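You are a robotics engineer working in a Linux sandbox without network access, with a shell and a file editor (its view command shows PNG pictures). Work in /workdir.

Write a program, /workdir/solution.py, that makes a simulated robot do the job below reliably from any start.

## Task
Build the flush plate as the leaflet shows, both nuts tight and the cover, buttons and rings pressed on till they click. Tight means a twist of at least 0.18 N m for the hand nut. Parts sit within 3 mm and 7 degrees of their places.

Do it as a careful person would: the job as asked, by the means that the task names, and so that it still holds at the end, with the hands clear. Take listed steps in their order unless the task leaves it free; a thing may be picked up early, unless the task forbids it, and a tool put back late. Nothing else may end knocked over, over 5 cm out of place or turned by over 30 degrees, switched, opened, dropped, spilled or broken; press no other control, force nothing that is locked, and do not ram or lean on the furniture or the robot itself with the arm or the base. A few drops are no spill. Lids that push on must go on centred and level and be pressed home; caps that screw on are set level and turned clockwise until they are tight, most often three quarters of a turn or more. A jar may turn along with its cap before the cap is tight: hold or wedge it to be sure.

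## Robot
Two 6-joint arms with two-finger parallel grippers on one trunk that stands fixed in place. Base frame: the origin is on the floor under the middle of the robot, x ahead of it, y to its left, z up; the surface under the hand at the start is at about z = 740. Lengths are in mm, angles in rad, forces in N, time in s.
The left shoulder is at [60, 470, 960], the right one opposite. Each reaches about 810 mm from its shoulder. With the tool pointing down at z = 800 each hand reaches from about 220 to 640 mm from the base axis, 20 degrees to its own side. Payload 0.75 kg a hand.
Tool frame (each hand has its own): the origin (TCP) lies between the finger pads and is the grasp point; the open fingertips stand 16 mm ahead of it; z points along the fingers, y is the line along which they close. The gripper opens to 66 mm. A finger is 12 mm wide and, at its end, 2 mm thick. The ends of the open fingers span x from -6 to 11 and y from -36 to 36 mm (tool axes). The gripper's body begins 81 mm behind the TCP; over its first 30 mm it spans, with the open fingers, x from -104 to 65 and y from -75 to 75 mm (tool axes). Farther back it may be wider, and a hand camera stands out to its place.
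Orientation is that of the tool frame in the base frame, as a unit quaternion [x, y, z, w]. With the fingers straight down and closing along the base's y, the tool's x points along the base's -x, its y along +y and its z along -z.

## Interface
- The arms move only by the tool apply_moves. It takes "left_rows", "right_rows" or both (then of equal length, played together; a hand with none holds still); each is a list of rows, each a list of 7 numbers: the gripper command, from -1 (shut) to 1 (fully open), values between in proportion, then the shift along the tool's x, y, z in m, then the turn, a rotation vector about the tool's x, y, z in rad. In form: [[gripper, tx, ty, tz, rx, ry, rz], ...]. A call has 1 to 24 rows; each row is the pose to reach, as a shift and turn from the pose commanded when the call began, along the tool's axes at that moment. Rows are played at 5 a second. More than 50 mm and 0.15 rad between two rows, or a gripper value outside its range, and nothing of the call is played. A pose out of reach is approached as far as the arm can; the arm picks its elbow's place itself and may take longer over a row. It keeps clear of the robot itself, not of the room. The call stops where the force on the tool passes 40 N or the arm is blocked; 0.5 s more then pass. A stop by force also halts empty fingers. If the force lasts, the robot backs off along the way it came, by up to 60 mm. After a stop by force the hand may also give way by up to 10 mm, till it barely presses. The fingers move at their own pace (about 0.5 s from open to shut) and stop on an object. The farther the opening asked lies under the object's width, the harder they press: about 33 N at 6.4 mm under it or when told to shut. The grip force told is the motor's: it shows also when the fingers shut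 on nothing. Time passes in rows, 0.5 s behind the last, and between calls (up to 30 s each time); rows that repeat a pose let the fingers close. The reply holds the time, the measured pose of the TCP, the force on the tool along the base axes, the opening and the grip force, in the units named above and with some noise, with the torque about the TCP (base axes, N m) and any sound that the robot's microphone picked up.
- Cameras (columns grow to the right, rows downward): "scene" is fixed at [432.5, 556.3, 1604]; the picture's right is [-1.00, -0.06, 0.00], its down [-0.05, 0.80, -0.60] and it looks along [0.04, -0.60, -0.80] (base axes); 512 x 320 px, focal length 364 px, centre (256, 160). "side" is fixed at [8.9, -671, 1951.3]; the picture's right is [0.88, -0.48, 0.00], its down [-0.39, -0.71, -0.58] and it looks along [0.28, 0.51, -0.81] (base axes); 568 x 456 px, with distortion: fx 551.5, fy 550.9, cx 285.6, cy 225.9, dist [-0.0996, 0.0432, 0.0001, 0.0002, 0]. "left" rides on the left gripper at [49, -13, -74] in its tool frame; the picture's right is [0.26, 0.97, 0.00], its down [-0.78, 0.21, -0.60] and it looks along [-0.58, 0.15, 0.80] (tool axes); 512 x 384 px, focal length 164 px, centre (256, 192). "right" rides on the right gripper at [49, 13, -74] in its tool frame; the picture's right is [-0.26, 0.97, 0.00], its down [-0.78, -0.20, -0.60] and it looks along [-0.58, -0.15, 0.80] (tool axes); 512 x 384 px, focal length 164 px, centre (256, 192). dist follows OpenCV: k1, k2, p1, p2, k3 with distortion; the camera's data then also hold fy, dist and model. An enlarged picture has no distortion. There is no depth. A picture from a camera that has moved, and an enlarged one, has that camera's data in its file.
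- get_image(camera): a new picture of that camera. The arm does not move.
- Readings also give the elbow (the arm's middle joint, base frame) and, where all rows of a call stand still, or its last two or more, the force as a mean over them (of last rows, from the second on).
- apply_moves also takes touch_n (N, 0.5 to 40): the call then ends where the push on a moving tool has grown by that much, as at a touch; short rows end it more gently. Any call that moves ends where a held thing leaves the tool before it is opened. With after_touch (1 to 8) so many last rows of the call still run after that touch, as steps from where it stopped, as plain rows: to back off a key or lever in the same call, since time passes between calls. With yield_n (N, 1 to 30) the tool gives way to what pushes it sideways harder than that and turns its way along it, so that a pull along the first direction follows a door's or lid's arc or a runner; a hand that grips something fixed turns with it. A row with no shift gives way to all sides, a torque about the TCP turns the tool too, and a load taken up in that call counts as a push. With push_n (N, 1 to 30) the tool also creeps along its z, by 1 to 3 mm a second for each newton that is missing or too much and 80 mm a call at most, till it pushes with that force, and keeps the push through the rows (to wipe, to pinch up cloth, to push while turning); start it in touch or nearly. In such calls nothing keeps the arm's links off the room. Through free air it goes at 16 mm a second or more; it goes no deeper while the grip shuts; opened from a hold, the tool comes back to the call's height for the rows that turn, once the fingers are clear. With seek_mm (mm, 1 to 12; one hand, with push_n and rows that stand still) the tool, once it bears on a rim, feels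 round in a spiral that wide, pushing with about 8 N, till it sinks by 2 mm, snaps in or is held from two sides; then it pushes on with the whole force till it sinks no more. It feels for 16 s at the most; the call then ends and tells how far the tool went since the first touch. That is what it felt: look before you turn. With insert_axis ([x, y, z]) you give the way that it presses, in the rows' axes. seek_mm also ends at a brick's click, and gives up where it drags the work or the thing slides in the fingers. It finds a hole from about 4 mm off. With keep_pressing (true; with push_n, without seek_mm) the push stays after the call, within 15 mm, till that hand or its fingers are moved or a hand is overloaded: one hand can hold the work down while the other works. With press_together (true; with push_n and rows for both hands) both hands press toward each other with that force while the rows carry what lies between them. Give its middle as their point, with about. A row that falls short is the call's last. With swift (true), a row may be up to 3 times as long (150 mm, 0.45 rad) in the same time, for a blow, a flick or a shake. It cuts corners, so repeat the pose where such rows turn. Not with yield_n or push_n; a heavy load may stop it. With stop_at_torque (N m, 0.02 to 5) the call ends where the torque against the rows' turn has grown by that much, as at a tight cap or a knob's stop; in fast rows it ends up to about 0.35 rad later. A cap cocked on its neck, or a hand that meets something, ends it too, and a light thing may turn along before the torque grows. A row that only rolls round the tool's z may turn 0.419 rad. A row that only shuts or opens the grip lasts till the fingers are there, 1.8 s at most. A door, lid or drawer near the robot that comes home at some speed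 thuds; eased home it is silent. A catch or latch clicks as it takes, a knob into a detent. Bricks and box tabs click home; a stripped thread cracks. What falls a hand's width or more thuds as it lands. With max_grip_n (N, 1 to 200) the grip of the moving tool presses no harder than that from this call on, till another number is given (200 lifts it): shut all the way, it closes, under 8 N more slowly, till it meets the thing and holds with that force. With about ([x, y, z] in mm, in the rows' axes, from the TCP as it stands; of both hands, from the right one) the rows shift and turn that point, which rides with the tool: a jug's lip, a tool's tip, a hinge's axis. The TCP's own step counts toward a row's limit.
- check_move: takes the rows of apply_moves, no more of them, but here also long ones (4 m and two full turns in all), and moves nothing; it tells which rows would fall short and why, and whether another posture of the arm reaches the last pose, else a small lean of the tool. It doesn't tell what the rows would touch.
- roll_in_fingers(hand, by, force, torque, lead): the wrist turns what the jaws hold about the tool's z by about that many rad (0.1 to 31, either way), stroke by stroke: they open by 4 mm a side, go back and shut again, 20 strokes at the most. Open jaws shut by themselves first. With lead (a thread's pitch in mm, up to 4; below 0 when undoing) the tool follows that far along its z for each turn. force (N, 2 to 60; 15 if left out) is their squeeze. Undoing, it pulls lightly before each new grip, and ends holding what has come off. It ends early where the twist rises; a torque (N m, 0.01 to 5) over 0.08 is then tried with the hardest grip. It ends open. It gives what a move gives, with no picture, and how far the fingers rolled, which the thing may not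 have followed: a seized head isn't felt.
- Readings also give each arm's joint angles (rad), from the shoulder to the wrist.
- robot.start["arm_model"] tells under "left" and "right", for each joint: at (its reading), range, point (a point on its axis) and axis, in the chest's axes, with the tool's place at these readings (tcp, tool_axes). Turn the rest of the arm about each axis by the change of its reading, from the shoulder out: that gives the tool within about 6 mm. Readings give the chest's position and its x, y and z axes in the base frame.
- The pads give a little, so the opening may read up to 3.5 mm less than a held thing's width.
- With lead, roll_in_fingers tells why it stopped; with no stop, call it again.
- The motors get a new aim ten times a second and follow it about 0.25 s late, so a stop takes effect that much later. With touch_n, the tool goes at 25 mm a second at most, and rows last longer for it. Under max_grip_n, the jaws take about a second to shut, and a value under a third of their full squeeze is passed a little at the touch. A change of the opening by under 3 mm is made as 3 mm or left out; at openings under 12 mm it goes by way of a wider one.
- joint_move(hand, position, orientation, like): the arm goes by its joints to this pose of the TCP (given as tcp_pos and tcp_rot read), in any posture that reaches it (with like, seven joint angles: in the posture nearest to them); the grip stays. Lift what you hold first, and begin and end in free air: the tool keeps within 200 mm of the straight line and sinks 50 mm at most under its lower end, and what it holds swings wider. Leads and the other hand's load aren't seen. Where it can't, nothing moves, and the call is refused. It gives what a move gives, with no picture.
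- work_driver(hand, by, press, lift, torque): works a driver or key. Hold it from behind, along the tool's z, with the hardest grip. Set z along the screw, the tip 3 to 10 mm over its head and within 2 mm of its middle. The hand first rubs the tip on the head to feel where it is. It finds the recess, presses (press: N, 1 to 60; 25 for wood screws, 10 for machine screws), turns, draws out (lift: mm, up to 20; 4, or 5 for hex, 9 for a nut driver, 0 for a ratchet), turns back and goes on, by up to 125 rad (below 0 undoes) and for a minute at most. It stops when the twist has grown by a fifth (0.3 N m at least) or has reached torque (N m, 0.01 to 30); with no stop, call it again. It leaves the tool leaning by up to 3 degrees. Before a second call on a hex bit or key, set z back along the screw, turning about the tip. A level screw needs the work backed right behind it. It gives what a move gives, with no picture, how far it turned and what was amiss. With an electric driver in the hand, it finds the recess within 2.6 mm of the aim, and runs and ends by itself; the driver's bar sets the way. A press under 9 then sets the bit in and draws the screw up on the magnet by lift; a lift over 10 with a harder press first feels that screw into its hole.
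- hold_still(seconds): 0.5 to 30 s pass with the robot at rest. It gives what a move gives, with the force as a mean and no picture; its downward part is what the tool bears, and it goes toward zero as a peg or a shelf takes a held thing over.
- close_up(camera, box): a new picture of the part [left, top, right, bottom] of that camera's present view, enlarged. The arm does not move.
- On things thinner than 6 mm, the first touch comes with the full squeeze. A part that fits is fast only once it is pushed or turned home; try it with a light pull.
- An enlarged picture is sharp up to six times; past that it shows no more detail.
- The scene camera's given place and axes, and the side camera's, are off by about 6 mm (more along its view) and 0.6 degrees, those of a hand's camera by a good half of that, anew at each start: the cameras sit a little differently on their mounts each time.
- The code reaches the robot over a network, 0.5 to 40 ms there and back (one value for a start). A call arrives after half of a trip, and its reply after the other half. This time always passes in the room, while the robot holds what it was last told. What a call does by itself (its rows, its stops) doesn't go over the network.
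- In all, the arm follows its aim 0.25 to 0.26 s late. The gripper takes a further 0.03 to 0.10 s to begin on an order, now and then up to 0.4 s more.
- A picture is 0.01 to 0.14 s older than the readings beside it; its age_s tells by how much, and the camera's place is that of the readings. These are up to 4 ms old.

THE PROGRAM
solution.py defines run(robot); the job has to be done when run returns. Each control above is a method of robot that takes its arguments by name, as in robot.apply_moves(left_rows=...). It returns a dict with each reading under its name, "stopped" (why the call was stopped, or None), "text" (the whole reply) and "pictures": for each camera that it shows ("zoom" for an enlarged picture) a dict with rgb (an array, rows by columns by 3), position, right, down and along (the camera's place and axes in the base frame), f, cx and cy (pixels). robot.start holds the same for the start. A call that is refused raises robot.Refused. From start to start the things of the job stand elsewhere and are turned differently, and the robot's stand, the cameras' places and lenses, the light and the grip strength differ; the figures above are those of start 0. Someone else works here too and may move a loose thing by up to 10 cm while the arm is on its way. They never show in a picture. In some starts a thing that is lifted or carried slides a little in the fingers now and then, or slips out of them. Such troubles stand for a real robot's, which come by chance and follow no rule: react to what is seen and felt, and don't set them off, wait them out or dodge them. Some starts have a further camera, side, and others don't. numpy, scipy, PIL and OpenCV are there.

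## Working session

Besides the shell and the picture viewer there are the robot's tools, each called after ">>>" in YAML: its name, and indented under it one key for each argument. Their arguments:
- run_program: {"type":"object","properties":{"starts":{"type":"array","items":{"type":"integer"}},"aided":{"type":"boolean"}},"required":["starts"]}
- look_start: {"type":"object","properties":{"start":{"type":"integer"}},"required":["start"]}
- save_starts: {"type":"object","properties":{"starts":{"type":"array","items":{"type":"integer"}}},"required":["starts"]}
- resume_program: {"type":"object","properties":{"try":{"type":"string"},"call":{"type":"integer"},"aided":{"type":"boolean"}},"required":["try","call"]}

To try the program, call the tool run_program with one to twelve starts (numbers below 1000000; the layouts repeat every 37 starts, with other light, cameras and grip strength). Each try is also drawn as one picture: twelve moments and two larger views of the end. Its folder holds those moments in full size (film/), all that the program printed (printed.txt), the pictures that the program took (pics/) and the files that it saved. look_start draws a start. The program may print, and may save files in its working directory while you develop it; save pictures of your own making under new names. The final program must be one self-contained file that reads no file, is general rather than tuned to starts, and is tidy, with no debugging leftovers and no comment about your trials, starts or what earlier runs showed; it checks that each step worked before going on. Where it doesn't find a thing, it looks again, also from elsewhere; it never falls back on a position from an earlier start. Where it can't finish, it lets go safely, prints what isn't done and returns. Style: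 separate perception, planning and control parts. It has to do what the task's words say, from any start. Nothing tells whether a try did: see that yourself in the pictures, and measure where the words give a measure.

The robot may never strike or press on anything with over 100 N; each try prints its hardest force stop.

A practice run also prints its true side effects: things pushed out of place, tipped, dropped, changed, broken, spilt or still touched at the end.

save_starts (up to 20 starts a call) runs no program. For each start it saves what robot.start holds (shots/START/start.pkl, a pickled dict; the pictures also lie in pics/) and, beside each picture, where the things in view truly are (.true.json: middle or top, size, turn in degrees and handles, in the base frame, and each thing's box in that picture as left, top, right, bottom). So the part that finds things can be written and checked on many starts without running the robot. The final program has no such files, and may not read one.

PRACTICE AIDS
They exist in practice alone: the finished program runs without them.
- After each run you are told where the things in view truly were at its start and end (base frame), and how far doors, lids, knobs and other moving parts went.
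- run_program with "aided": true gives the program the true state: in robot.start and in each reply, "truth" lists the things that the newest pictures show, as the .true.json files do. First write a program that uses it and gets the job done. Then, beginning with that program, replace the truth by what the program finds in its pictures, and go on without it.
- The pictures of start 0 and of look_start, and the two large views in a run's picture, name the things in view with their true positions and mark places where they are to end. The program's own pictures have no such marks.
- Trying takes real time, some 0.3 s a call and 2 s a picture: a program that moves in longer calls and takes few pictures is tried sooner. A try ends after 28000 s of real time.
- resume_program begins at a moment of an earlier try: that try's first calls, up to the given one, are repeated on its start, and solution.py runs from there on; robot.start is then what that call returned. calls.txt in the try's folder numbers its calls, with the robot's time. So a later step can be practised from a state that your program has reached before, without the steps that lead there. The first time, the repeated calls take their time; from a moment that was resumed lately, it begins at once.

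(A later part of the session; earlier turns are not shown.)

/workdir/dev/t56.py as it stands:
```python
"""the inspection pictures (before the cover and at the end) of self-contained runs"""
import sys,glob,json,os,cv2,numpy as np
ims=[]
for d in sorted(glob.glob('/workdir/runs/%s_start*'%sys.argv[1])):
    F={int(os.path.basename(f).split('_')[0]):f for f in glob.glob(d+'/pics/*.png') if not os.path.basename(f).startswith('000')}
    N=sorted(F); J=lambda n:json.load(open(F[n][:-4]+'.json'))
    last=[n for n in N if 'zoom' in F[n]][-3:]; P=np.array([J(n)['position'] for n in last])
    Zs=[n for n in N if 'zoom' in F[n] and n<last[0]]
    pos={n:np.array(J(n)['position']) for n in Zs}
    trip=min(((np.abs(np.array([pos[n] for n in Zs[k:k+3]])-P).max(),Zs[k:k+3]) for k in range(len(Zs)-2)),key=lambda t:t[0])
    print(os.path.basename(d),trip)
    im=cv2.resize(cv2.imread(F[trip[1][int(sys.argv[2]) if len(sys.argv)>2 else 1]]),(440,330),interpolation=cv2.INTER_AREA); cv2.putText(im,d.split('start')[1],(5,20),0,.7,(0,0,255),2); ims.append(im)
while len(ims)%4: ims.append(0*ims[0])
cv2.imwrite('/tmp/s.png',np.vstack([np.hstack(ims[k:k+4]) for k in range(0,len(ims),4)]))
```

View /tmp/s.png

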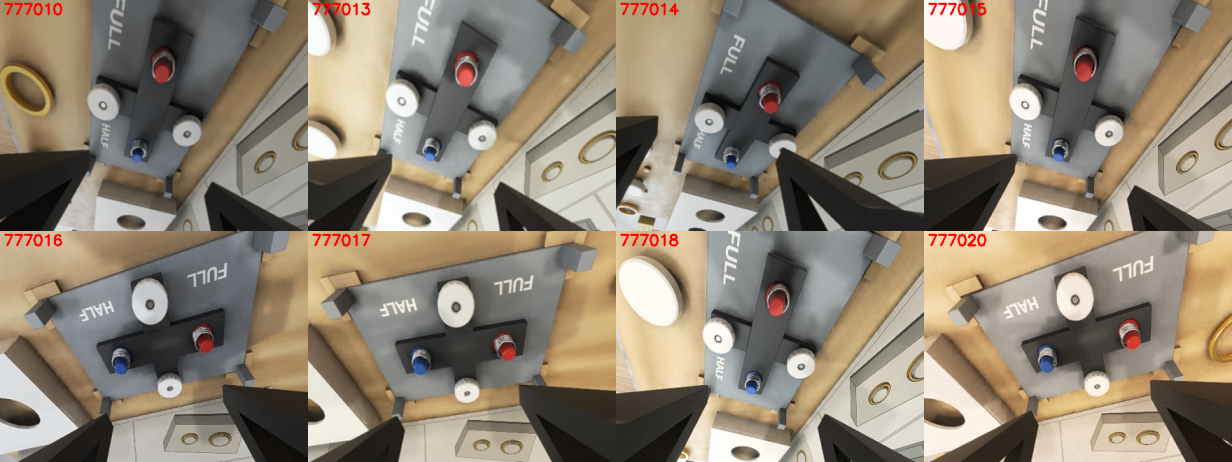

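>>> run_program:
  starts: [888021,888022,888024,888025,888027,888028,888029,888031]

```text
start 888021: the program ran to its end; ended at 1133 s after 864 calls; force stops 0; side effects: none; picture: runs/082_start888021/film.png
truly, at the start (base frame, mm): cross brace middle [557.0, 255.0, 764.0], turned -90.0 degrees; red push rod middle [264.0, 20.0, 766.0], turned 38.0 degrees; return spring middle [315.0, 65.0, 756.0], turned -81.0 degrees; blue push rod middle [325.0, 189.0, 766.0], turned -143.0 degrees; return spring middle [328.0, 321.0, 756.0], turned -1.0 degrees; hand nut middle [293.0, -23.0, 757.0], turned -84.0 degrees; large flush button middle [282.0, -137.0, 761.0], turned -111.0 degrees; hand nut middle [302.0, 137.0, 757.0], turned -132.0 degrees; small flush button middle [288.0, -203.0, 761.0], turned 77.0 degrees; cover plate middle [446.0, -219.0, 767.0], turned -90.0 degrees; large trim ring middle [432.0, 187.0, 754.0], turned 8.0 degrees; small trim ring middle [322.0, -281.0, 754.0], turned -90.0 degrees; back plate middle [422.0, 15.0, 769.0], turned -90.0 degrees; flush plate leaflet middle [584.0, -55.0, 897.0], turned -90.0 degrees; flush plate board middle [452.0, 5.0, 749.0], turned -90.0 degrees; guest soap middle [335.0, -380.0, 751.0], turned -90.0 degrees
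truly, at the end (base frame, mm): cross brace middle [422.0, 16.0, 762.0], turned -90.0 degrees; red push rod middle [421.0, 58.0, 774.0], turned 54.0 degrees; return spring middle [421.0, 58.0, 774.0], turned -65.0 degrees; blue push rod middle [421.0, -26.0, 774.0], turned -138.0 degrees; return spring middle [421.0, -26.0, 774.0], turned -12.0 degrees; hand nut middle [463.0, 16.0, 775.0], turned -106.0 degrees; large flush button middle [421.0, 58.0, 793.0], turned -80.0 degrees; hand nut middle [379.0, 16.0, 775.0], turned -170.0 degrees; small flush button middle [421.0, -26.0, 793.0], turned 79.0 degrees; cover plate middle [421.0, 16.0, 777.0], turned -90.0 degrees; large trim ring middle [422.0, 58.0, 796.0], turned -6.0 degrees; small trim ring middle [421.0, -26.0, 796.0], turned -74.0 degrees; guest soap middle [335.0, -380.0, 751.0], turned -90.0 degrees; lip balm tin middle [418.0, -380.0, 750.0], turned -90.0 degrees; green guest tray left front ear middle [322.0, -508.0, 741.0], turned to -0.0 degrees (shut 90.0, open 0.0); green guest tray left inner wall middle [398.0, -462.0, 741.0], turned to -0.0 degrees (shut 90.0, open 0.0)
truly, parts that move: green guest tray left inner wall turns from 90 (shut) to 0 (open) degrees: -0 at the start, -0 to -0 on the way, -0 at the end; green guest tray left front ear turns from 90 (shut) to 0 (open) degrees: -0 at the start, -0 to -0 on the way, -0 at the end
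Trying again: the spring on the blue rod is not where it was expected.
The flush plate is built.

start 888022: the program ran to its end; ended at 1113 s after 782 calls; force stops 0; side effects: none; picture: runs/082_start888022/film.png
truly, at the start (base frame, mm): cross brace middle [657.0, 255.0, 764.0], turned -90.0 degrees; red push rod middle [441.0, 31.0, 766.0], turned 89.0 degrees; return spring middle [386.0, 278.0, 756.0], turned -36.0 degrees; blue push rod middle [417.0, -13.0, 766.0], turned 167.0 degrees; return spring middle [570.0, 275.0, 756.0], turned 153.0 degrees; hand nut middle [386.0, -51.0, 757.0], turned -130.0 degrees; large flush button middle [406.0, -140.0, 761.0], turned -171.0 degrees; hand nut middle [366.0, 108.0, 757.0], turned -33.0 degrees; small flush button middle [388.0, -205.0, 761.0], turned -27.0 degrees; cover plate middle [546.0, -219.0, 767.0], turned -90.0 degrees; large trim ring middle [440.0, 198.0, 754.0], turned 140.0 degrees; small trim ring middle [422.0, -281.0, 754.0], turned -90.0 degrees; guest soap middle [435.0, -380.0, 751.0], turned -90.0 degrees; lip balm tin middle [518.0, -380.0, 750.0], turned -90.0 degrees; back plate middle [522.0, 15.0, 769.0], turned -90.0 degrees; flush plate leaflet middle [684.0, -55.0, 897.0], turned -90.0 degrees
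truly, at the end (base frame, mm): cross brace middle [522.0, 14.0, 762.0], turned -90.0 degrees; red push rod middle [522.0, 56.0, 774.0], turned 90.0 degrees; blue push rod middle [522.0, -28.0, 774.0], turned 163.0 degrees; return spring middle [522.0, 56.0, 774.0], turned 128.0 degrees; hand nut middle [564.0, 14.0, 775.0], turned -168.0 degrees; large flush button middle [522.0, 56.0, 793.0], turned -155.0 degrees; hand nut middle [480.0, 14.0, 775.0], turned -67.0 degrees; small flush button middle [522.0, -28.0, 793.0], turned -41.0 degrees; cover plate middle [522.0, 14.0, 777.0], turned -90.0 degrees; large trim ring middle [522.0, 56.0, 796.0], turned 138.0 degrees; small trim ring middle [522.0, -28.0, 796.0], turned -74.0 degrees; guest soap middle [435.0, -380.0, 751.0], turned -90.0 degrees; green guest tray left front ear middle [422.0, -508.0, 741.0], turned to -0.0 degrees (shut 90.0, open 0.0); lip balm tin middle [518.0, -380.0, 750.0], turned -90.0 degrees; green guest tray left inner wall middle [498.0, -462.0, 741.0], turned to -0.0 degrees (shut 90.0, open 0.0); green guest tray left outer wall middle [498.0, -508.0, 741.0], turned to 0.0 degrees (shut 90.0, open 0.0)
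truly, parts that move: green guest tray left inner wall turns from 90 (shut) to 0 (open) degrees: -0 at the start, -0 to -0 on the way, -0 at the end; green guest tray left front ear turns from 90 (shut) to 0 (open) degrees: -0 at the start, -0 to -0 on the way, -0 at the end; green guest tray left outer wall turns from 90 (shut) to 0 (open) degrees: 0 at the start, 0 to 0 on the way, 0 at the end
The flush plate is built.

start 888024: the program ran to its end; ended at 1088 s after 881 calls; force stops 0; side effects: none; picture: runs/082_start888024/film.png
truly, at the start (base frame, mm): cross brace middle [557.0, 155.0, 764.0], turned -90.0 degrees; red push rod middle [407.0, 31.0, 766.0], turned 176.0 degrees; return spring middle [284.0, -10.0, 756.0], turned -164.0 degrees; blue push rod middle [399.0, 99.0, 766.0], turned -121.0 degrees; return spring middle [283.0, 46.0, 756.0], turned 58.0 degrees; hand nut middle [272.0, 106.0, 757.0], turned 44.0 degrees; large flush button middle [334.0, -279.0, 761.0], turned -150.0 degrees; hand nut middle [361.0, 166.0, 757.0], turned 47.0 degrees; small flush button middle [311.0, -133.0, 761.0], turned -154.0 degrees; cover plate middle [446.0, -319.0, 767.0], turned -90.0 degrees; large trim ring middle [438.0, 184.0, 754.0], turned -119.0 degrees; small trim ring middle [322.0, -381.0, 754.0], turned -90.0 degrees; flush plate leaflet middle [584.0, -155.0, 897.0], turned -90.0 degrees; back plate middle [422.0, -85.0, 769.0], turned -90.0 degrees; flush plate board middle [452.0, -95.0, 749.0], turned -90.0 degrees; lip balm tin middle [418.0, -480.0, 750.0], turned -90.0 degrees
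truly, at the end (base frame, mm): cross brace middle [419.0, -86.0, 762.0], turned -90.0 degrees; red push rod middle [420.0, -44.0, 774.0], turned 165.0 degrees; return spring middle [419.0, -129.0, 774.0], turned -168.0 degrees; blue push rod middle [420.0, -128.0, 774.0], turned -105.0 degrees; return spring middle [419.0, -45.0, 774.0], turned 28.0 degrees; hand nut middle [462.0, -86.0, 775.0], turned -16.0 degrees; large flush button middle [420.0, -44.0, 793.0], turned -135.0 degrees; hand nut middle [378.0, -86.0, 775.0], turned 5.0 degrees; small flush button middle [420.0, -128.0, 793.0], turned -155.0 degrees; cover plate middle [420.0, -86.0, 777.0], turned -90.0 degrees; large trim ring middle [420.0, -44.0, 796.0], turned -148.0 degrees; small trim ring middle [420.0, -128.0, 796.0], turned -60.0 degrees; guest soap middle [335.0, -480.0, 751.0], turned -90.0 degrees; lip balm tin middle [418.0, -480.0, 750.0], turned -90.0 degrees; hand lotion middle [505.0, -480.0, 776.0], turned -90.0 degrees; green guest tray left inner wall middle [398.0, -562.0, 741.0], turned to -0.0 degrees (shut 90.0, open 0.0)
truly, parts that move: green guest tray left inner wall turns from 90 (shut) to 0 (open) degrees: -0 at the start, -0 to -0 on the way, -0 at the end; green guest tray left front ear turns from 90 (shut) to 0 (open) degrees: -0 at the start, -0 to -0 on the way, -0 at the end
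Trying again: the right arm did not get through: stopped in row 1 (right hand): the held thing left the tool; the commanded pose is now the measured one.
Trying again: the cover plate is not where it was expected.
The flush plate is built.

start 888025: the program ran to its end; ended at 1135 s after 856 calls; force stops 0; side effects: none; picture: runs/082_start888025/film.png
truly, at the start (base frame, mm): cross brace middle [557.0, 205.0, 764.0], turned -90.0 degrees; red push rod middle [278.0, -43.0, 766.0], turned 66.0 degrees; return spring middle [452.0, 221.0, 756.0], turned 168.0 degrees; blue push rod middle [326.0, 39.0, 766.0], turned 116.0 degrees; return spring middle [363.0, 264.0, 756.0], turned 166.0 degrees; hand nut middle [280.0, 153.0, 757.0], turned -133.0 degrees; large flush button middle [283.0, -102.0, 761.0], turned -1.0 degrees; hand nut middle [266.0, 247.0, 757.0], turned -39.0 degrees; small flush button middle [311.0, -205.0, 761.0], turned -111.0 degrees; cover plate middle [446.0, -269.0, 767.0], turned -90.0 degrees; large trim ring middle [431.0, 126.0, 754.0], turned 15.0 degrees; small trim ring middle [306.0, -311.0, 754.0], turned 66.0 degrees; back plate middle [422.0, -35.0, 769.0], turned -90.0 degrees; flush plate leaflet middle [584.0, -105.0, 897.0], turned -90.0 degrees; flush plate board middle [452.0, -45.0, 749.0], turned -90.0 degrees; guest soap middle [335.0, -430.0, 751.0], turned -90.0 degrees
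truly, at the end (base frame, mm): cross brace middle [418.0, -36.0, 762.0], turned -90.0 degrees; red push rod middle [419.0, 6.0, 774.0], turned 65.0 degrees; return spring middle [418.0, 6.0, 774.0], turned 126.0 degrees; blue push rod middle [418.0, -78.0, 774.0], turned 100.0 degrees; return spring middle [418.0, -78.0, 774.0], turned 84.0 degrees; hand nut middle [461.0, -36.0, 775.0], turned 164.0 degrees; large flush button middle [419.0, 6.0, 793.0], turned -47.0 degrees; hand nut middle [377.0, -36.0, 775.0], turned -94.0 degrees; small flush button middle [418.0, -78.0, 793.0], turned -111.0 degrees; cover plate middle [419.0, -36.0, 777.0], turned -90.0 degrees; large trim ring middle [419.0, 6.0, 796.0], turned 16.0 degrees; small trim ring middle [419.0, -78.0, 796.0], turned 81.0 degrees; guest soap middle [335.0, -430.0, 751.0], turned -90.0 degrees; lip balm tin middle [418.0, -430.0, 750.0], turned -90.0 degrees; green guest tray left inner wall middle [398.0, -512.0, 741.0], turned to -0.0 degrees (shut 90.0, open 0.0); green guest tray left front ear middle [322.0, -558.0, 741.0], turned to -0.0 degrees (shut 90.0, open 0.0)
truly, parts that move: green guest tray left inner wall turns from 90 (shut) to 0 (open) degrees: -0 at the start, -0 to -0 on the way, -0 at the end; green guest tray left front ear turns from 90 (shut) to 0 (open) degrees: -0 at the start, -0 to -0 on the way, -0 at the end
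Trying again: the large flush button is not where it was expected.
The flush plate is built.

start 888027: the program ran to its end; ended at 1023 s after 775 calls; force stops 0; side effects: none; picture: runs/082_start888027/film.png
truly, at the start (base frame, mm): cross brace middle [557.0, 255.0, 764.0], turned -90.0 degrees; red push rod middle [265.0, 206.0, 766.0], turned -145.0 degrees; return spring middle [343.0, 142.0, 756.0], turned 91.0 degrees; blue push rod middle [401.0, 273.0, 766.0], turned -92.0 degrees; return spring middle [365.0, 279.0, 756.0], turned 160.0 degrees; hand nut middle [268.0, 301.0, 757.0], turned 22.0 degrees; large flush button middle [292.0, -174.0, 761.0], turned -71.0 degrees; hand nut middle [275.0, 133.0, 757.0], turned -58.0 degrees; small flush button middle [296.0, -11.0, 761.0], turned -38.0 degrees; cover plate middle [446.0, -219.0, 767.0], turned -90.0 degrees; large trim ring middle [447.0, 213.0, 754.0], turned -95.0 degrees; small trim ring middle [332.0, -278.0, 754.0], turned -176.0 degrees; flush plate leaflet middle [584.0, -55.0, 897.0], turned -90.0 degrees; back plate middle [422.0, 15.0, 769.0], turned -90.0 degrees; flush plate board middle [452.0, 5.0, 749.0], turned -90.0 degrees; guest soap middle [335.0, -380.0, 751.0], turned -90.0 degrees
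truly, at the end (base frame, mm): cross brace middle [422.0, 17.0, 762.0], turned -90.0 degrees; red push rod middle [421.0, 59.0, 774.0], turned -128.0 degrees; return spring middle [421.0, -25.0, 774.0], turned 78.0 degrees; blue push rod middle [421.0, -25.0, 774.0], turned -108.0 degrees; return spring middle [421.0, 59.0, 774.0], turned 145.0 degrees; hand nut middle [379.0, 17.0, 775.0], turned -24.0 degrees; large flush button middle [421.0, 59.0, 793.0], turned -42.0 degrees; hand nut middle [463.0, 17.0, 775.0], turned -74.0 degrees; small flush button middle [421.0, -25.0, 793.0], turned -54.0 degrees; cover plate middle [421.0, 17.0, 777.0], turned -90.0 degrees; large trim ring middle [422.0, 59.0, 796.0], turned -111.0 degrees; small trim ring middle [421.0, -25.0, 796.0], turned -159.0 degrees; guest soap middle [335.0, -380.0, 751.0], turned -90.0 degrees; lip balm tin middle [418.0, -380.0, 750.0], turned -90.0 degrees; green guest tray left front ear middle [322.0, -508.0, 741.0], turned to -0.0 degrees (shut 90.0, open 0.0); green guest tray left inner wall middle [398.0, -462.0, 741.0], turned to -0.0 degrees (shut 90.0, open 0.0)
truly, parts that move: green guest tray left inner wall turns from 90 (shut) to 0 (open) degrees: -0 at the start, -0 to -0 on the way, -0 at the end; green guest tray left front ear turns from 90 (shut) to 0 (open) degrees: -0 at the start, -0 to -0 on the way, -0 at the end
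The flush plate is built.

start 888028: the program ran to its end; ended at 1018 s after 731 calls; force stops 0; side effects: none; picture: runs/082_start888028/film.png
truly, at the start (base frame, mm): cross brace middle [557.0, 205.0, 764.0], turned -90.0 degrees; red push rod middle [410.0, 165.0, 766.0], turned -163.0 degrees; return spring middle [365.0, 95.0, 756.0], turned -15.0 degrees; blue push rod middle [340.0, 46.0, 766.0], turned 58.0 degrees; return spring middle [275.0, 61.0, 756.0], turned 71.0 degrees; hand nut middle [441.0, 121.0, 757.0], turned 149.0 degrees; large flush button middle [307.0, -233.0, 761.0], turned 176.0 degrees; hand nut middle [355.0, 259.0, 757.0], turned 99.0 degrees; small flush button middle [297.0, -102.0, 761.0], turned 21.0 degrees; cover plate middle [446.0, -269.0, 767.0], turned -90.0 degrees; large trim ring middle [436.0, 226.0, 754.0], turned -160.0 degrees; small trim ring middle [295.0, -321.0, 754.0], turned 127.0 degrees; flush plate leaflet middle [583.0, -105.0, 897.0], turned -90.0 degrees; back plate middle [422.0, -35.0, 769.0], turned -90.0 degrees; flush plate board middle [452.0, -45.0, 749.0], turned -90.0 degrees; guest soap middle [335.0, -430.0, 751.0], turned -90.0 degrees
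truly, at the end (base frame, mm): cross brace middle [420.0, -33.0, 762.0], turned -90.0 degrees; return spring middle [421.0, -76.0, 774.0], turned -65.0 degrees; blue push rod middle [421.0, -75.0, 774.0], turned 46.0 degrees; return spring middle [421.0, 8.0, 774.0], turned 89.0 degrees; large flush button middle [421.0, 9.0, 793.0], turned 176.0 degrees; hand nut middle [379.0, -33.0, 775.0], turned 41.0 degrees; small flush button middle [421.0, -75.0, 793.0], turned 6.0 degrees; cover plate middle [421.0, -33.0, 777.0], turned -90.0 degrees; large trim ring middle [421.0, 9.0, 796.0], turned 169.0 degrees; small trim ring middle [421.0, -75.0, 796.0], turned 142.0 degrees; guest soap middle [335.0, -430.0, 751.0], turned -90.0 degrees; lip balm tin middle [418.0, -430.0, 750.0], turned -90.0 degrees; green guest tray left inner wall middle [398.0, -512.0, 741.0], turned to -0.0 degrees (shut 90.0, open 0.0); green guest tray left front ear middle [322.0, -558.0, 741.0], turned to -0.0 degrees (shut 90.0, open 0.0); hand lotion middle [505.0, -430.0, 776.0], turned -90.0 degrees; green guest tray left wall top middle [398.0, -535.0, 741.0], turned to -0.0 degrees (shut 90.0, open 0.0)
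truly, parts that move: green guest tray left inner wall turns from 90 (shut) to 0 (open) degrees: -0 at the start, -0 to -0 on the way, -0 at the end; green guest tray left front ear turns from 90 (shut) to 0 (open) degrees: -0 at the start, -0 to -0 on the way, -0 at the end; green guest tray left wall top turns from 90 (shut) to 0 (open) degrees: -0 at the start, -0 to -0 on the way, -0 at the end
The flush plate is built.

start 888029: the program ran to its end; ended at 1069 s after 811 calls; force stops 0; side effects: none; picture: runs/082_start888029/film.png
truly, at the start (base frame, mm): cross brace middle [607.0, 305.0, 764.0], turned -90.0 degrees; red push rod middle [337.0, 313.0, 766.0], turned 76.0 degrees; return spring middle [317.0, 380.0, 756.0], turned -64.0 degrees; blue push rod middle [336.0, 68.0, 766.0], turned 55.0 degrees; return spring middle [398.0, 217.0, 756.0], turned 92.0 degrees; hand nut middle [315.0, 199.0, 757.0], turned -110.0 degrees; large flush button middle [363.0, -38.0, 761.0], turned -112.0 degrees; hand nut middle [393.0, 315.0, 757.0], turned 171.0 degrees; small flush button middle [339.0, -158.0, 761.0], turned 6.0 degrees; cover plate middle [496.0, -169.0, 767.0], turned -90.0 degrees; large trim ring middle [492.0, 260.0, 754.0], turned 5.0 degrees; small trim ring middle [372.0, -231.0, 754.0], turned -90.0 degrees; back plate middle [472.0, 65.0, 769.0], turned -90.0 degrees; flush plate board middle [502.0, 55.0, 749.0], turned -90.0 degrees; flush plate leaflet middle [634.0, -5.0, 897.0], turned -90.0 degrees; guest soap middle [385.0, -330.0, 751.0], turned -90.0 degrees
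truly, at the end (base frame, mm): cross brace middle [471.0, 68.0, 762.0], turned -90.0 degrees; red push rod middle [471.0, 109.0, 774.0], turned 75.0 degrees; return spring middle [471.0, 25.0, 774.0], turned -65.0 degrees; blue push rod middle [471.0, 25.0, 774.0], turned 70.0 degrees; return spring middle [471.0, 109.0, 774.0], turned 91.0 degrees; large flush button middle [471.0, 109.0, 793.0], turned -112.0 degrees; hand nut middle [429.0, 67.0, 775.0], turned 65.0 degrees; small flush button middle [471.0, 25.0, 793.0], turned 21.0 degrees; cover plate middle [471.0, 67.0, 777.0], turned -90.0 degrees; large trim ring middle [471.0, 109.0, 796.0], turned -10.0 degrees; small trim ring middle [471.0, 25.0, 796.0], turned -106.0 degrees; guest soap middle [385.0, -330.0, 751.0], turned -90.0 degrees; green guest tray left front ear middle [372.0, -458.0, 741.0], turned to -0.0 degrees (shut 90.0, open 0.0); green guest tray left inner wall middle [448.0, -412.0, 741.0], turned to -0.0 degrees (shut 90.0, open 0.0); green guest tray left wall top middle [448.0, -435.0, 741.0], turned to -0.0 degrees (shut 90.0, open 0.0); lip balm tin middle [468.0, -330.0, 750.0], turned -90.0 degrees
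truly, parts that move: green guest tray left inner wall turns from 90 (shut) to 0 (open) degrees: -0 at the start, -0 to -0 on the way, -0 at the end; green guest tray left front ear turns from 90 (shut) to 0 (open) degrees: -0 at the start, -0 to -0 on the way, -0 at the end; green guest tray left wall top turns from 90 (shut) to 0 (open) degrees: -0 at the start, -0 to -0 on the way, -0 at the end
Trying again: the near hand nut is not where it was expected.
The flush plate is built.

start 888031: the program ran to its end; ended at 1104 s after 858 calls; force stops 0; side effects: none; picture: runs/082_start888031/film.png
truly, at the start (base frame, mm): cross brace middle [657.0, 305.0, 764.0], turned -90.0 degrees; red push rod middle [522.0, 365.0, 766.0], turned -18.0 degrees; return spring middle [388.0, 248.0, 756.0], turned 141.0 degrees; blue push rod middle [366.0, 349.0, 766.0], turned -13.0 degrees; return spring middle [429.0, 262.0, 756.0], turned -147.0 degrees; hand nut middle [375.0, 54.0, 757.0], turned 35.0 degrees; large flush button middle [408.0, 119.0, 761.0], turned -79.0 degrees; hand nut middle [561.0, 339.0, 757.0], turned 150.0 degrees; small flush button middle [368.0, -318.0, 752.0], turned -15.0 degrees; cover plate middle [546.0, -169.0, 767.0], turned -90.0 degrees; large trim ring middle [567.0, 230.0, 754.0], turned -90.0 degrees; small trim ring middle [399.0, -44.0, 754.0], turned 5.0 degrees; back plate middle [522.0, 65.0, 769.0], turned -90.0 degrees; flush plate board middle [552.0, 55.0, 749.0], turned -90.0 degrees; flush plate leaflet middle [684.0, -5.0, 897.0], turned -90.0 degrees; guest soap middle [435.0, -330.0, 751.0], turned -90.0 degrees
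truly, at the end (base frame, mm): cross brace middle [520.0, 68.0, 762.0], turned -90.0 degrees; red push rod middle [521.0, 109.0, 774.0], turned -34.0 degrees; return spring middle [520.0, 26.0, 774.0], turned 109.0 degrees; blue push rod middle [520.0, 26.0, 774.0], turned -58.0 degrees; return spring middle [520.0, 110.0, 774.0], turned -160.0 degrees; hand nut middle [478.0, 68.0, 775.0], turned -16.0 degrees; large flush button middle [521.0, 110.0, 793.0], turned -79.0 degrees; hand nut middle [562.0, 68.0, 775.0], turned 85.0 degrees; small flush button middle [520.0, 26.0, 793.0], turned -148.0 degrees; cover plate middle [520.0, 68.0, 777.0], turned -90.0 degrees; large trim ring middle [520.0, 110.0, 796.0], turned -90.0 degrees; small trim ring middle [520.0, 26.0, 796.0], turned 21.0 degrees; guest soap middle [435.0, -330.0, 751.0], turned -90.0 degrees; green guest tray left front ear middle [422.0, -458.0, 741.0], turned to -0.0 degrees (shut 90.0, open 0.0); green guest tray left inner wall middle [498.0, -412.0, 741.0], turned to -0.0 degrees (shut 90.0, open 0.0); green guest tray left wall top middle [498.0, -435.0, 741.0], turned to -0.0 degrees (shut 90.0, open 0.0)
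truly, parts that move: green guest tray left inner wall turns from 90 (shut) to 0 (open) degrees: -0 at the start, -0 to -0 on the way, -0 at the end; green guest tray left front ear turns from 90 (shut) to 0 (open) degrees: -0 at the start, -0 to -0 on the way, -0 at the end; green guest tray left outer wall turns from 90 (shut) to 0 (open) degrees: 0 at the start, 0 to 0 on the way, 0 at the end; green guest tray left wall top turns from 90 (shut) to 0 (open) degrees: -0 at the start, -0 to -0 on the way, -0 at the end
Trying again: the small flush button is not where it was expected.
The flush plate is built.
```

```bash
cd /workdir; cd dev; python t56.py 082 0 >/dev/null; python -c "
import cv2; im=cv2.imread('/tmp/s.png'); cv2.imwrite('/tmp/s.png',cv2.resize(im,None,fx=.7,fy=.7,interpolation=cv2.INTER_AREA))"
```

```text
(no output)
```

View /tmp/s.png

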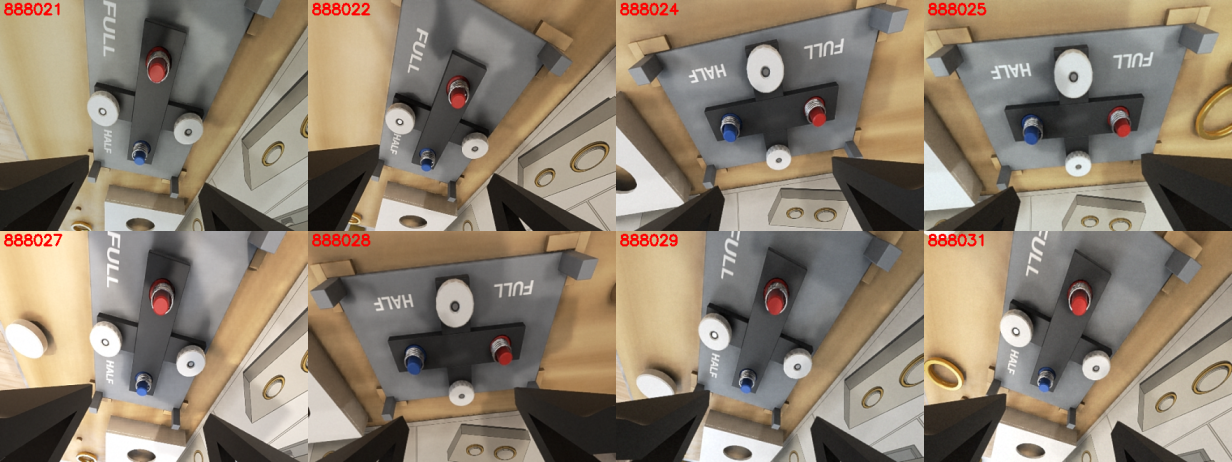

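```bash
cd /workdir && cmp solution.py dev/solution_079.py && echo same && wc -l solution.py && awk 'length>120' solution.py | wc -l && grep -n -i -E "open\(|pickle|truth|imwrite|np\.save|np\.load|debug|trial|start [0-9]|TODO|aided" solution.py; grep -n -E "^(import|from) " solution.py
```

```text
same
2172 solution.py
0
1001:            trial = Match(pictures, marks, doubt, camera[:3, 3], self.hand(arm), others, attempt)
1002:            if match is None or trial.share > match.share + 0.06 * wider:
1003:                match, jumped = trial, wider
1067:            trial = Match(near, [Body(kind.shape, pose)], cov, middle, bodies)
1068:            match = trial if match is None or trial.share > match.share + 0.08 else match
7:from contextlib import suppress
8:from functools import partial
10:import cv2
11:import numpy as np
12:from scipy.ndimage import distance_transform_edt, gaussian_filter1d
13:from scipy.spatial import ConvexHull, cKDTree
14:from scipy.spatial.transform import Rotation
```

>>> run_program:
  starts: [999032,999033,999034,999035,999036]

```text
start 999032: the program ran to its end; ended at 1087 s after 813 calls; force stops 0; side effects: none; picture: runs/083_start999032/film.png
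truly, at the start (base frame, mm): cross brace middle [557.0, 305.0, 764.0], turned -90.0 degrees; red push rod middle [334.0, 303.0, 766.0], turned -139.0 degrees; return spring middle [467.0, 376.0, 756.0], turned 38.0 degrees; blue push rod middle [282.0, 328.0, 766.0], turned 4.0 degrees; return spring middle [286.0, 289.0, 756.0], turned -72.0 degrees; hand nut middle [362.0, 379.0, 757.0], turned -52.0 degrees; large flush button middle [322.0, 165.0, 761.0], turned -7.0 degrees; hand nut middle [303.0, 382.0, 757.0], turned -165.0 degrees; small flush button middle [320.0, -111.0, 761.0], turned -159.0 degrees; cover plate middle [446.0, -169.0, 767.0], turned -90.0 degrees; large trim ring middle [450.0, 246.0, 754.0], turned -34.0 degrees; small trim ring middle [307.0, -247.0, 754.0], turned -138.0 degrees; back plate middle [422.0, 65.0, 769.0], turned -90.0 degrees; flush plate leaflet middle [584.0, -5.0, 897.0], turned -90.0 degrees; flush plate board middle [452.0, 55.0, 749.0], turned -90.0 degrees; guest soap middle [335.0, -330.0, 751.0], turned -90.0 degrees
truly, at the end (base frame, mm): cross brace middle [420.0, 69.0, 762.0], turned -90.0 degrees; red push rod middle [419.0, 111.0, 774.0], turned -155.0 degrees; return spring middle [419.0, 111.0, 774.0], turned 7.0 degrees; blue push rod middle [420.0, 27.0, 774.0], turned -23.0 degrees; return spring middle [419.0, 27.0, 774.0], turned -84.0 degrees; hand nut middle [462.0, 69.0, 775.0], turned -111.0 degrees; large flush button middle [419.0, 111.0, 793.0], turned -8.0 degrees; hand nut middle [378.0, 69.0, 775.0], turned 118.0 degrees; small flush button middle [420.0, 27.0, 793.0], turned -158.0 degrees; cover plate middle [420.0, 69.0, 777.0], turned -90.0 degrees; large trim ring middle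 [420.0, 111.0, 796.0], turned -20.0 degrees; small trim ring middle [419.0, 27.0, 796.0], turned -93.0 degrees; guest soap middle [335.0, -330.0, 751.0], turned -90.0 degrees; green guest tray left front ear middle [322.0, -458.0, 741.0], turned to -0.0 degrees (shut 90.0, open 0.0); green guest tray left inner wall middle [398.0, -412.0, 741.0], turned to -0.0 degrees (shut 90.0, open 0.0); green guest tray left wall top middle [398.0, -435.0, 741.0], turned to -0.0 degrees (shut 90.0, open 0.0)
truly, parts that move: green guest tray left inner wall turns from 90 (shut) to 0 (open) degrees: -0 at the start, -0 to -0 on the way, -0 at the end; green guest tray left front ear turns from 90 (shut) to 0 (open) degrees: -0 at the start, -0 to -0 on the way, -0 at the end; green guest tray left wall top turns from 90 (shut) to 0 (open) degrees: -0 at the start, -0 to -0 on the way, -0 at the end
Trying again: the cover plate is not where it was expected.
The flush plate is built.

start 999033: the program ran to its end; ended at 1270 s after 946 calls; force stops 0; side effects: none; picture: runs/083_start999033/film.png
truly, at the start (base frame, mm): cross brace middle [707.0, 255.0, 764.0], turned -90.0 degrees; red push rod middle [617.0, 184.0, 766.0], turned 166.0 degrees; return spring middle [443.0, 101.0, 756.0], turned -144.0 degrees; blue push rod middle [633.0, 283.0, 766.0], turned -65.0 degrees; return spring middle [423.0, 40.0, 756.0], turned 0.0 degrees; hand nut middle [452.0, 281.0, 757.0], turned 86.0 degrees; large flush button middle [445.0, -92.0, 761.0], turned -176.0 degrees; hand nut middle [436.0, -34.0, 757.0], turned -164.0 degrees; small flush button middle [442.0, -186.0, 761.0], turned 135.0 degrees; cover plate middle [596.0, -219.0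, 767.0], turned -90.0 degrees; large trim ring middle [539.0, 299.0, 754.0], turned 72.0 degrees; small trim ring middle [434.0, -267.0, 754.0], turned 80.0 degrees; back plate middle [572.0, 15.0, 769.0], turned -90.0 degrees; flush plate board middle [602.0, 5.0, 749.0], turned -90.0 degrees; guest soap middle [485.0, -380.0, 751.0], turned -90.0 degrees; flush plate leaflet middle [734.0, -55.0, 897.0], turned -90.0 degrees
truly, at the end (base frame, mm): cross brace middle [570.0, 19.0, 762.0], turned -90.0 degrees; red push rod middle [569.0, 61.0, 774.0], turned 165.0 degrees; return spring middle [569.0, 60.0, 774.0], turned -150.0 degrees; blue push rod middle [569.0, -24.0, 774.0], turned -112.0 degrees; return spring middle [569.0, -24.0, 774.0], turned -27.0 degrees; hand nut middle [527.0, 19.0, 775.0], turned 15.0 degrees; large flush button middle [569.0, 61.0, 793.0], turned -162.0 degrees; hand nut middle [611.0, 18.0, 775.0], turned 148.0 degrees; small flush button middle [569.0, -24.0, 793.0], turned 166.0 degrees; cover plate middle [569.0, 19.0, 777.0], turned -90.0 degrees; large trim ring middle [569.0, 61.0, 796.0], turned 42.0 degrees; small trim ring middle [569.0, -23.0, 796.0], turned 169.0 degrees; guest soap middle [485.0, -380.0, 751.0], turned -90.0 degrees; green guest tray left front ear middle [472.0, -508.0, 741.0], turned to -0.0 degrees (shut 90.0, open 0.0); lip balm tin middle [568.0, -380.0, 750.0], turned -90.0 degrees; green guest tray left inner wall middle [548.0, -462.0, 741.0], turned to -0.0 degrees (shut 90.0, open 0.0)
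truly, parts that move: green guest tray left inner wall turns from 90 (shut) to 0 (open) degrees: -0 at the start, -0 to -0 on the way, -0 at the end; green guest tray left front ear turns from 90 (shut) to 0 (open) degrees: -0 at the start, -0 to -0 on the way, -0 at the end
Trying again: the spring on the blue rod does not go in.
The flush plate is built.

start 999034: the program ran to its end; ended at 1351 s after 1046 calls; force stops 0; side effects: none; picture: runs/083_start999034/film.png
truly, at the start (base frame, mm): cross brace middle [607.0, 355.0, 764.0], turned -90.0 degrees; red push rod middle [394.0, 254.0, 766.0], turned -38.0 degrees; return spring middle [469.0, 443.0, 749.0], turned -179.0 degrees; blue push rod middle [371.0, 180.0, 766.0], turned -143.0 degrees; return spring middle [335.0, 412.0, 756.0], turned 180.0 degrees; hand nut middle [319.0, 196.0, 757.0], turned 61.0 degrees; large flush button middle [372.0, -35.0, 761.0], turned -90.0 degrees; hand nut middle [519.0, 261.0, 757.0], turned 37.0 degrees; small flush button middle [318.0, -97.0, 761.0], turned -43.0 degrees; cover plate middle [496.0, -119.0, 767.0], turned -90.0 degrees; large trim ring middle [360.0, 74.0, 754.0], turned 109.0 degrees; small trim ring middle [383.0, -111.0, 754.0], turned -175.0 degrees; back plate middle [472.0, 115.0, 769.0], turned -90.0 degrees; flush plate board middle [502.0, 105.0, 749.0], turned -90.0 degrees; guest soap middle [385.0, -280.0, 751.0], turned -90.0 degrees; flush plate leaflet middle [634.0, 45.0, 897.0], turned -90.0 degrees
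truly, at the end (base frame, mm): cross brace middle [468.0, 120.0, 762.0], turned -90.0 degrees; red push rod middle [468.0, 162.0, 774.0], turned -50.0 degrees; return spring middle [468.0, 78.0, 774.0], turned -118.0 degrees; blue push rod middle [468.0, 78.0, 774.0], turned -143.0 degrees; return spring middle [468.0, 162.0, 774.0], turned 147.0 degrees; hand nut middle [510.0, 120.0, 775.0], turned 24.0 degrees; large flush button middle [468.0, 162.0, 793.0], turned -76.0 degrees; hand nut middle [426.0, 120.0, 775.0], turned 19.0 degrees; small flush button middle [468.0, 78.0, 793.0], turned -28.0 degrees; cover plate middle [468.0, 120.0, 777.0], turned -90.0 degrees; large trim ring middle [468.0, 162.0, 796.0], turned 108.0 degrees; small trim ring middle [468.0, 78.0, 796.0], turned -159.0 degrees; green guest tray left front ear middle [372.0, -408.0, 741.0], turned to -0.0 degrees (shut 90.0, open 0.0); guest soap middle [385.0, -280.0, 751.0], turned -90.0 degrees; green guest tray left wall top middle [448.0, -385.0, 741.0], turned to -0.0 degrees (shut 90.0, open 0.0); green guest tray left inner wall middle [448.0, -362.0, 741.0], turned to -0.0 degrees (shut 90.0, open 0.0)
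truly, parts that move: green guest tray left inner wall turns from 90 (shut) to 0 (open) degrees: -0 at the start, -0 to -0 on the way, -0 at the end; green guest tray left front ear turns from 90 (shut) to 0 (open) degrees: -0 at the start, -0 to -0 on the way, -0 at the end; green guest tray left wall top turns from 90 (shut) to 0 (open) degrees: -0 at the start, -0 to -0 on the way, -0 at the end; green guest tray left back ear turns from 90 (shut) to 0 (open) degrees: 0 at the start, 0 to 0 on the way, 0 at the end
The flush plate is built.

start 999035: the program ran to its end; ended at 1126 s after 815 calls; force stops 0; side effects: none; picture: runs/083_start999035/film.png
truly, at the start (base frame, mm): cross brace middle [607.0, 155.0, 764.0], turned -90.0 degrees; red push rod middle [378.0, -189.0, 766.0], turned 179.0 degrees; return spring middle [435.0, 34.0, 756.0], turned 169.0 degrees; blue push rod middle [365.0, 198.0, 766.0], turned -171.0 degrees; return spring middle [525.0, 228.0, 756.0], turned 58.0 degrees; hand nut middle [367.0, 30.0, 757.0], turned -104.0 degrees; large flush button middle [338.0, -46.0, 761.0], turned -76.0 degrees; hand nut middle [488.0, 153.0, 757.0], turned 29.0 degrees; small flush button middle [330.0, -297.0, 761.0], turned 48.0 degrees; cover plate middle [496.0, -319.0, 767.0], turned -90.0 degrees; large trim ring middle [407.0, 108.0, 754.0], turned 129.0 degrees; small trim ring middle [335.0, -393.0, 754.0], turned -151.0 degrees; back plate middle [472.0, -85.0, 769.0], turned -90.0 degrees; flush plate leaflet middle [633.0, -155.0, 897.0], turned -90.0 degrees; flush plate board middle [502.0, -95.0, 749.0], turned -90.0 degrees
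truly, at the end (base frame, mm): cross brace middle [471.0, -85.0, 762.0], turned -90.0 degrees; red push rod middle [472.0, -43.0, 774.0], turned -178.0 degrees; return spring middle [472.0, -43.0, 774.0], turned 154.0 degrees; blue push rod middle [471.0, -127.0, 774.0], turned 71.0 degrees; hand nut middle [513.0, -85.0, 775.0], turned -149.0 degrees; large flush button middle [472.0, -43.0, 793.0], turned -92.0 degrees; hand nut middle [429.0, -85.0, 775.0], turned -27.0 degrees; small flush button middle [471.0, -127.0, 793.0], turned 64.0 degrees; cover plate middle [471.0, -85.0, 777.0], turned -90.0 degrees; large trim ring middle [472.0, -43.0, 796.0], turned 98.0 degrees; small trim ring middle [471.0, -127.0, 796.0], turned -121.0 degrees; guest soap middle [385.0, -480.0, 751.0], turned -90.0 degrees; lip balm tin middle [468.0, -480.0, 750.0], turned -90.0 degrees; green guest tray left front ear middle [372.0, -608.0, 741.0], turned to -0.0 degrees (shut 90.0, open 0.0); green guest tray left inner wall middle [448.0, -562.0, 741.0], turned to -0.0 degrees (shut 90.0, open 0.0); green guest tray left wall top middle [448.0, -585.0, 741.0], turned to -0.0 degrees (shut 90.0, open 0.0)
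truly, parts that move: green guest tray left inner wall turns from 90 (shut) to 0 (open) degrees: -0 at the start, -0 to -0 on the way, -0 at the end; green guest tray left front ear turns from 90 (shut) to 0 (open) degrees: -0 at the start, -0 to -0 on the way, -0 at the end; green guest tray left wall top turns from 90 (shut) to 0 (open) degrees: -0 at the start, -0 to -0 on the way, -0 at the end
The flush plate is built.

start 999036: the program ran to its end; ended at 1068 s after 799 calls; force stops 0; side effects: none; picture: runs/083_start999036/film.png
truly, at the start (base frame, mm): cross brace middle [557.0, 355.0, 764.0], turned -90.0 degrees; red push rod middle [319.0, 224.0, 766.0], turned -120.0 degrees; return spring middle [447.0, 386.0, 756.0], turned 153.0 degrees; blue push rod middle [374.0, 248.0, 766.0], turned -14.0 degrees; return spring middle [325.0, 174.0, 756.0], turned -17.0 degrees; hand nut middle [314.0, 51.0, 757.0], turned -124.0 degrees; large flush button middle [336.0, -44.0, 761.0], turned 17.0 degrees; hand nut middle [474.0, 335.0, 757.0], turned 87.0 degrees; small flush button middle [309.0, 122.0, 761.0], turned 140.0 degrees; cover plate middle [446.0, -119.0, 767.0], turned -90.0 degrees; large trim ring middle [467.0, 280.0, 754.0], turned -90.0 degrees; small trim ring middle [322.0, -181.0, 754.0], turned -90.0 degrees; back plate middle [422.0, 115.0, 769.0], turned -90.0 degrees; flush plate leaflet middle [584.0, 45.0, 897.0], turned -90.0 degrees; flush plate board middle [452.0, 105.0, 749.0], turned -90.0 degrees; guest soap middle [335.0, -280.0, 751.0], turned -90.0 degrees
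truly, at the end (base frame, mm): cross brace middle [419.0, 118.0, 762.0], turned -90.0 degrees; red push rod middle [419.0, 160.0, 774.0], turned -106.0 degrees; return spring middle [419.0, 76.0, 774.0], turned 132.0 degrees; blue push rod middle [419.0, 76.0, 774.0], turned -33.0 degrees; return spring middle [419.0, 161.0, 774.0], turned 1.0 degrees; hand nut middle [461.0, 118.0, 775.0], turned 173.0 degrees; large flush button middle [419.0, 160.0, 793.0], turned 33.0 degrees; hand nut middle [377.0, 118.0, 775.0], turned 25.0 degrees; small flush button middle [419.0, 76.0, 793.0], turned 141.0 degrees; cover plate middle [419.0, 118.0, 777.0], turned -90.0 degrees; large trim ring middle [419.0, 160.0, 796.0], turned -135.0 degrees; small trim ring middle [419.0, 76.0, 796.0], turned -47.0 degrees; green guest tray left front ear middle [322.0, -408.0, 741.0], turned to -0.0 degrees (shut 90.0, open 0.0); guest soap middle [335.0, -280.0, 751.0], turned -90.0 degrees; green guest tray left wall top middle [398.0, -385.0, 741.0], turned to -0.0 degrees (shut 90.0, open 0.0); green guest tray left inner wall middle [398.0, -362.0, 741.0], turned to -0.0 degrees (shut 90.0, open 0.0)
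truly, parts that move: green guest tray left inner wall turns from 90 (shut) to 0 (open) degrees: -0 at the start, -0 to -0 on the way, -0 at the end; green guest tray left front ear turns from 90 (shut) to 0 (open) degrees: -0 at the start, -0 to -0 on the way, -0 at the end; green guest tray left wall top turns from 90 (shut) to 0 (open) degrees: -0 at the start, -0 to -0 on the way, -0 at the end; green guest tray left outer wall turns from 90 (shut) to 0 (open) degrees: 0 at the start, 0 to 0 on the way, 0 at the end
Trying again: the near hand nut is not where it was expected.
The flush plate is built.
```

```bash
cd /workdir/dev && python t56.py 083 0; cat t56.py | head -50; ls ../runs/083_start999035 ../runs/083_start999035/film; cat ../runs/083_start999035/printed.txt
```

```text
083_start999032 (np.float64(1.1999999999999886), [540, 543, 546])
083_start999033 (np.float64(4.7000000000000455), [708, 711, 714])
083_start999034 (np.float64(1.4000000000000057), [842, 845, 848])
083_start999035 (np.float64(3.2000000000000455), [574, 577, 580])
083_start999036 (np.float64(3.3999999999999773), [572, 575, 578])
"""the inspection pictures (before the cover and at the end) of self-contained runs"""
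import sys,glob,json,os,cv2,numpy as np
ims=[]
for d in sorted(glob.glob('/workdir/runs/%s_start*'%sys.argv[1])):
    F={int(os.path.basename(f).split('_')[0]):f for f in glob.glob(d+'/pics/*.png') if not os.path.basename(f).startswith('000')}
    N=sorted(F); J=lambda n:json.load(open(F[n][:-4]+'.json'))
    last=[n for n in N if 'zoom' in F[n]][-3:]; P=np.array([J(n)['position'] for n in last])
    Zs=[n for n in N if 'zoom' in F[n] and n<last[0]]
    pos={n:np.array(J(n)['position']) for n in Zs}
    trip=min(((np.abs(np.array([pos[n] for n in Zs[k:k+3]])-P).max(),Zs[k:k+3]) for k in range(len(Zs)-2)),key=lambda t:t[0])
    print(os.path.basename(d),trip)
    im=cv2.resize(cv2.imread(F[trip[1][int(sys.argv[2]) if len(sys.argv)>2 else 1]]),(440,330),interpolation=cv2.INTER_AREA); cv2.putText(im,d.split('start')[1],(5,20),0,.7,(0,0,255),2); ims.append(im)
while len(ims)%4: ims.append(0*ims[0])
cv2.imwrite('/tmp/s.png',np.vstack([np.hstack(ims[k:k+4]) for k in range(0,len(ims),4)]))
../runs/083_start999035:
calls.txt
film
film.png
pics
printed.txt
solution.py

../runs/083_start999035/film:
00_0s.png
01_66s.png
02_101s.png
03_129s.png
04_183s.png
05_262s.png
06_376s.png
07_534s.png
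08_733s.png
09_860s.png
10_1009s.png
11_1126s.png
The flush plate is built.
```

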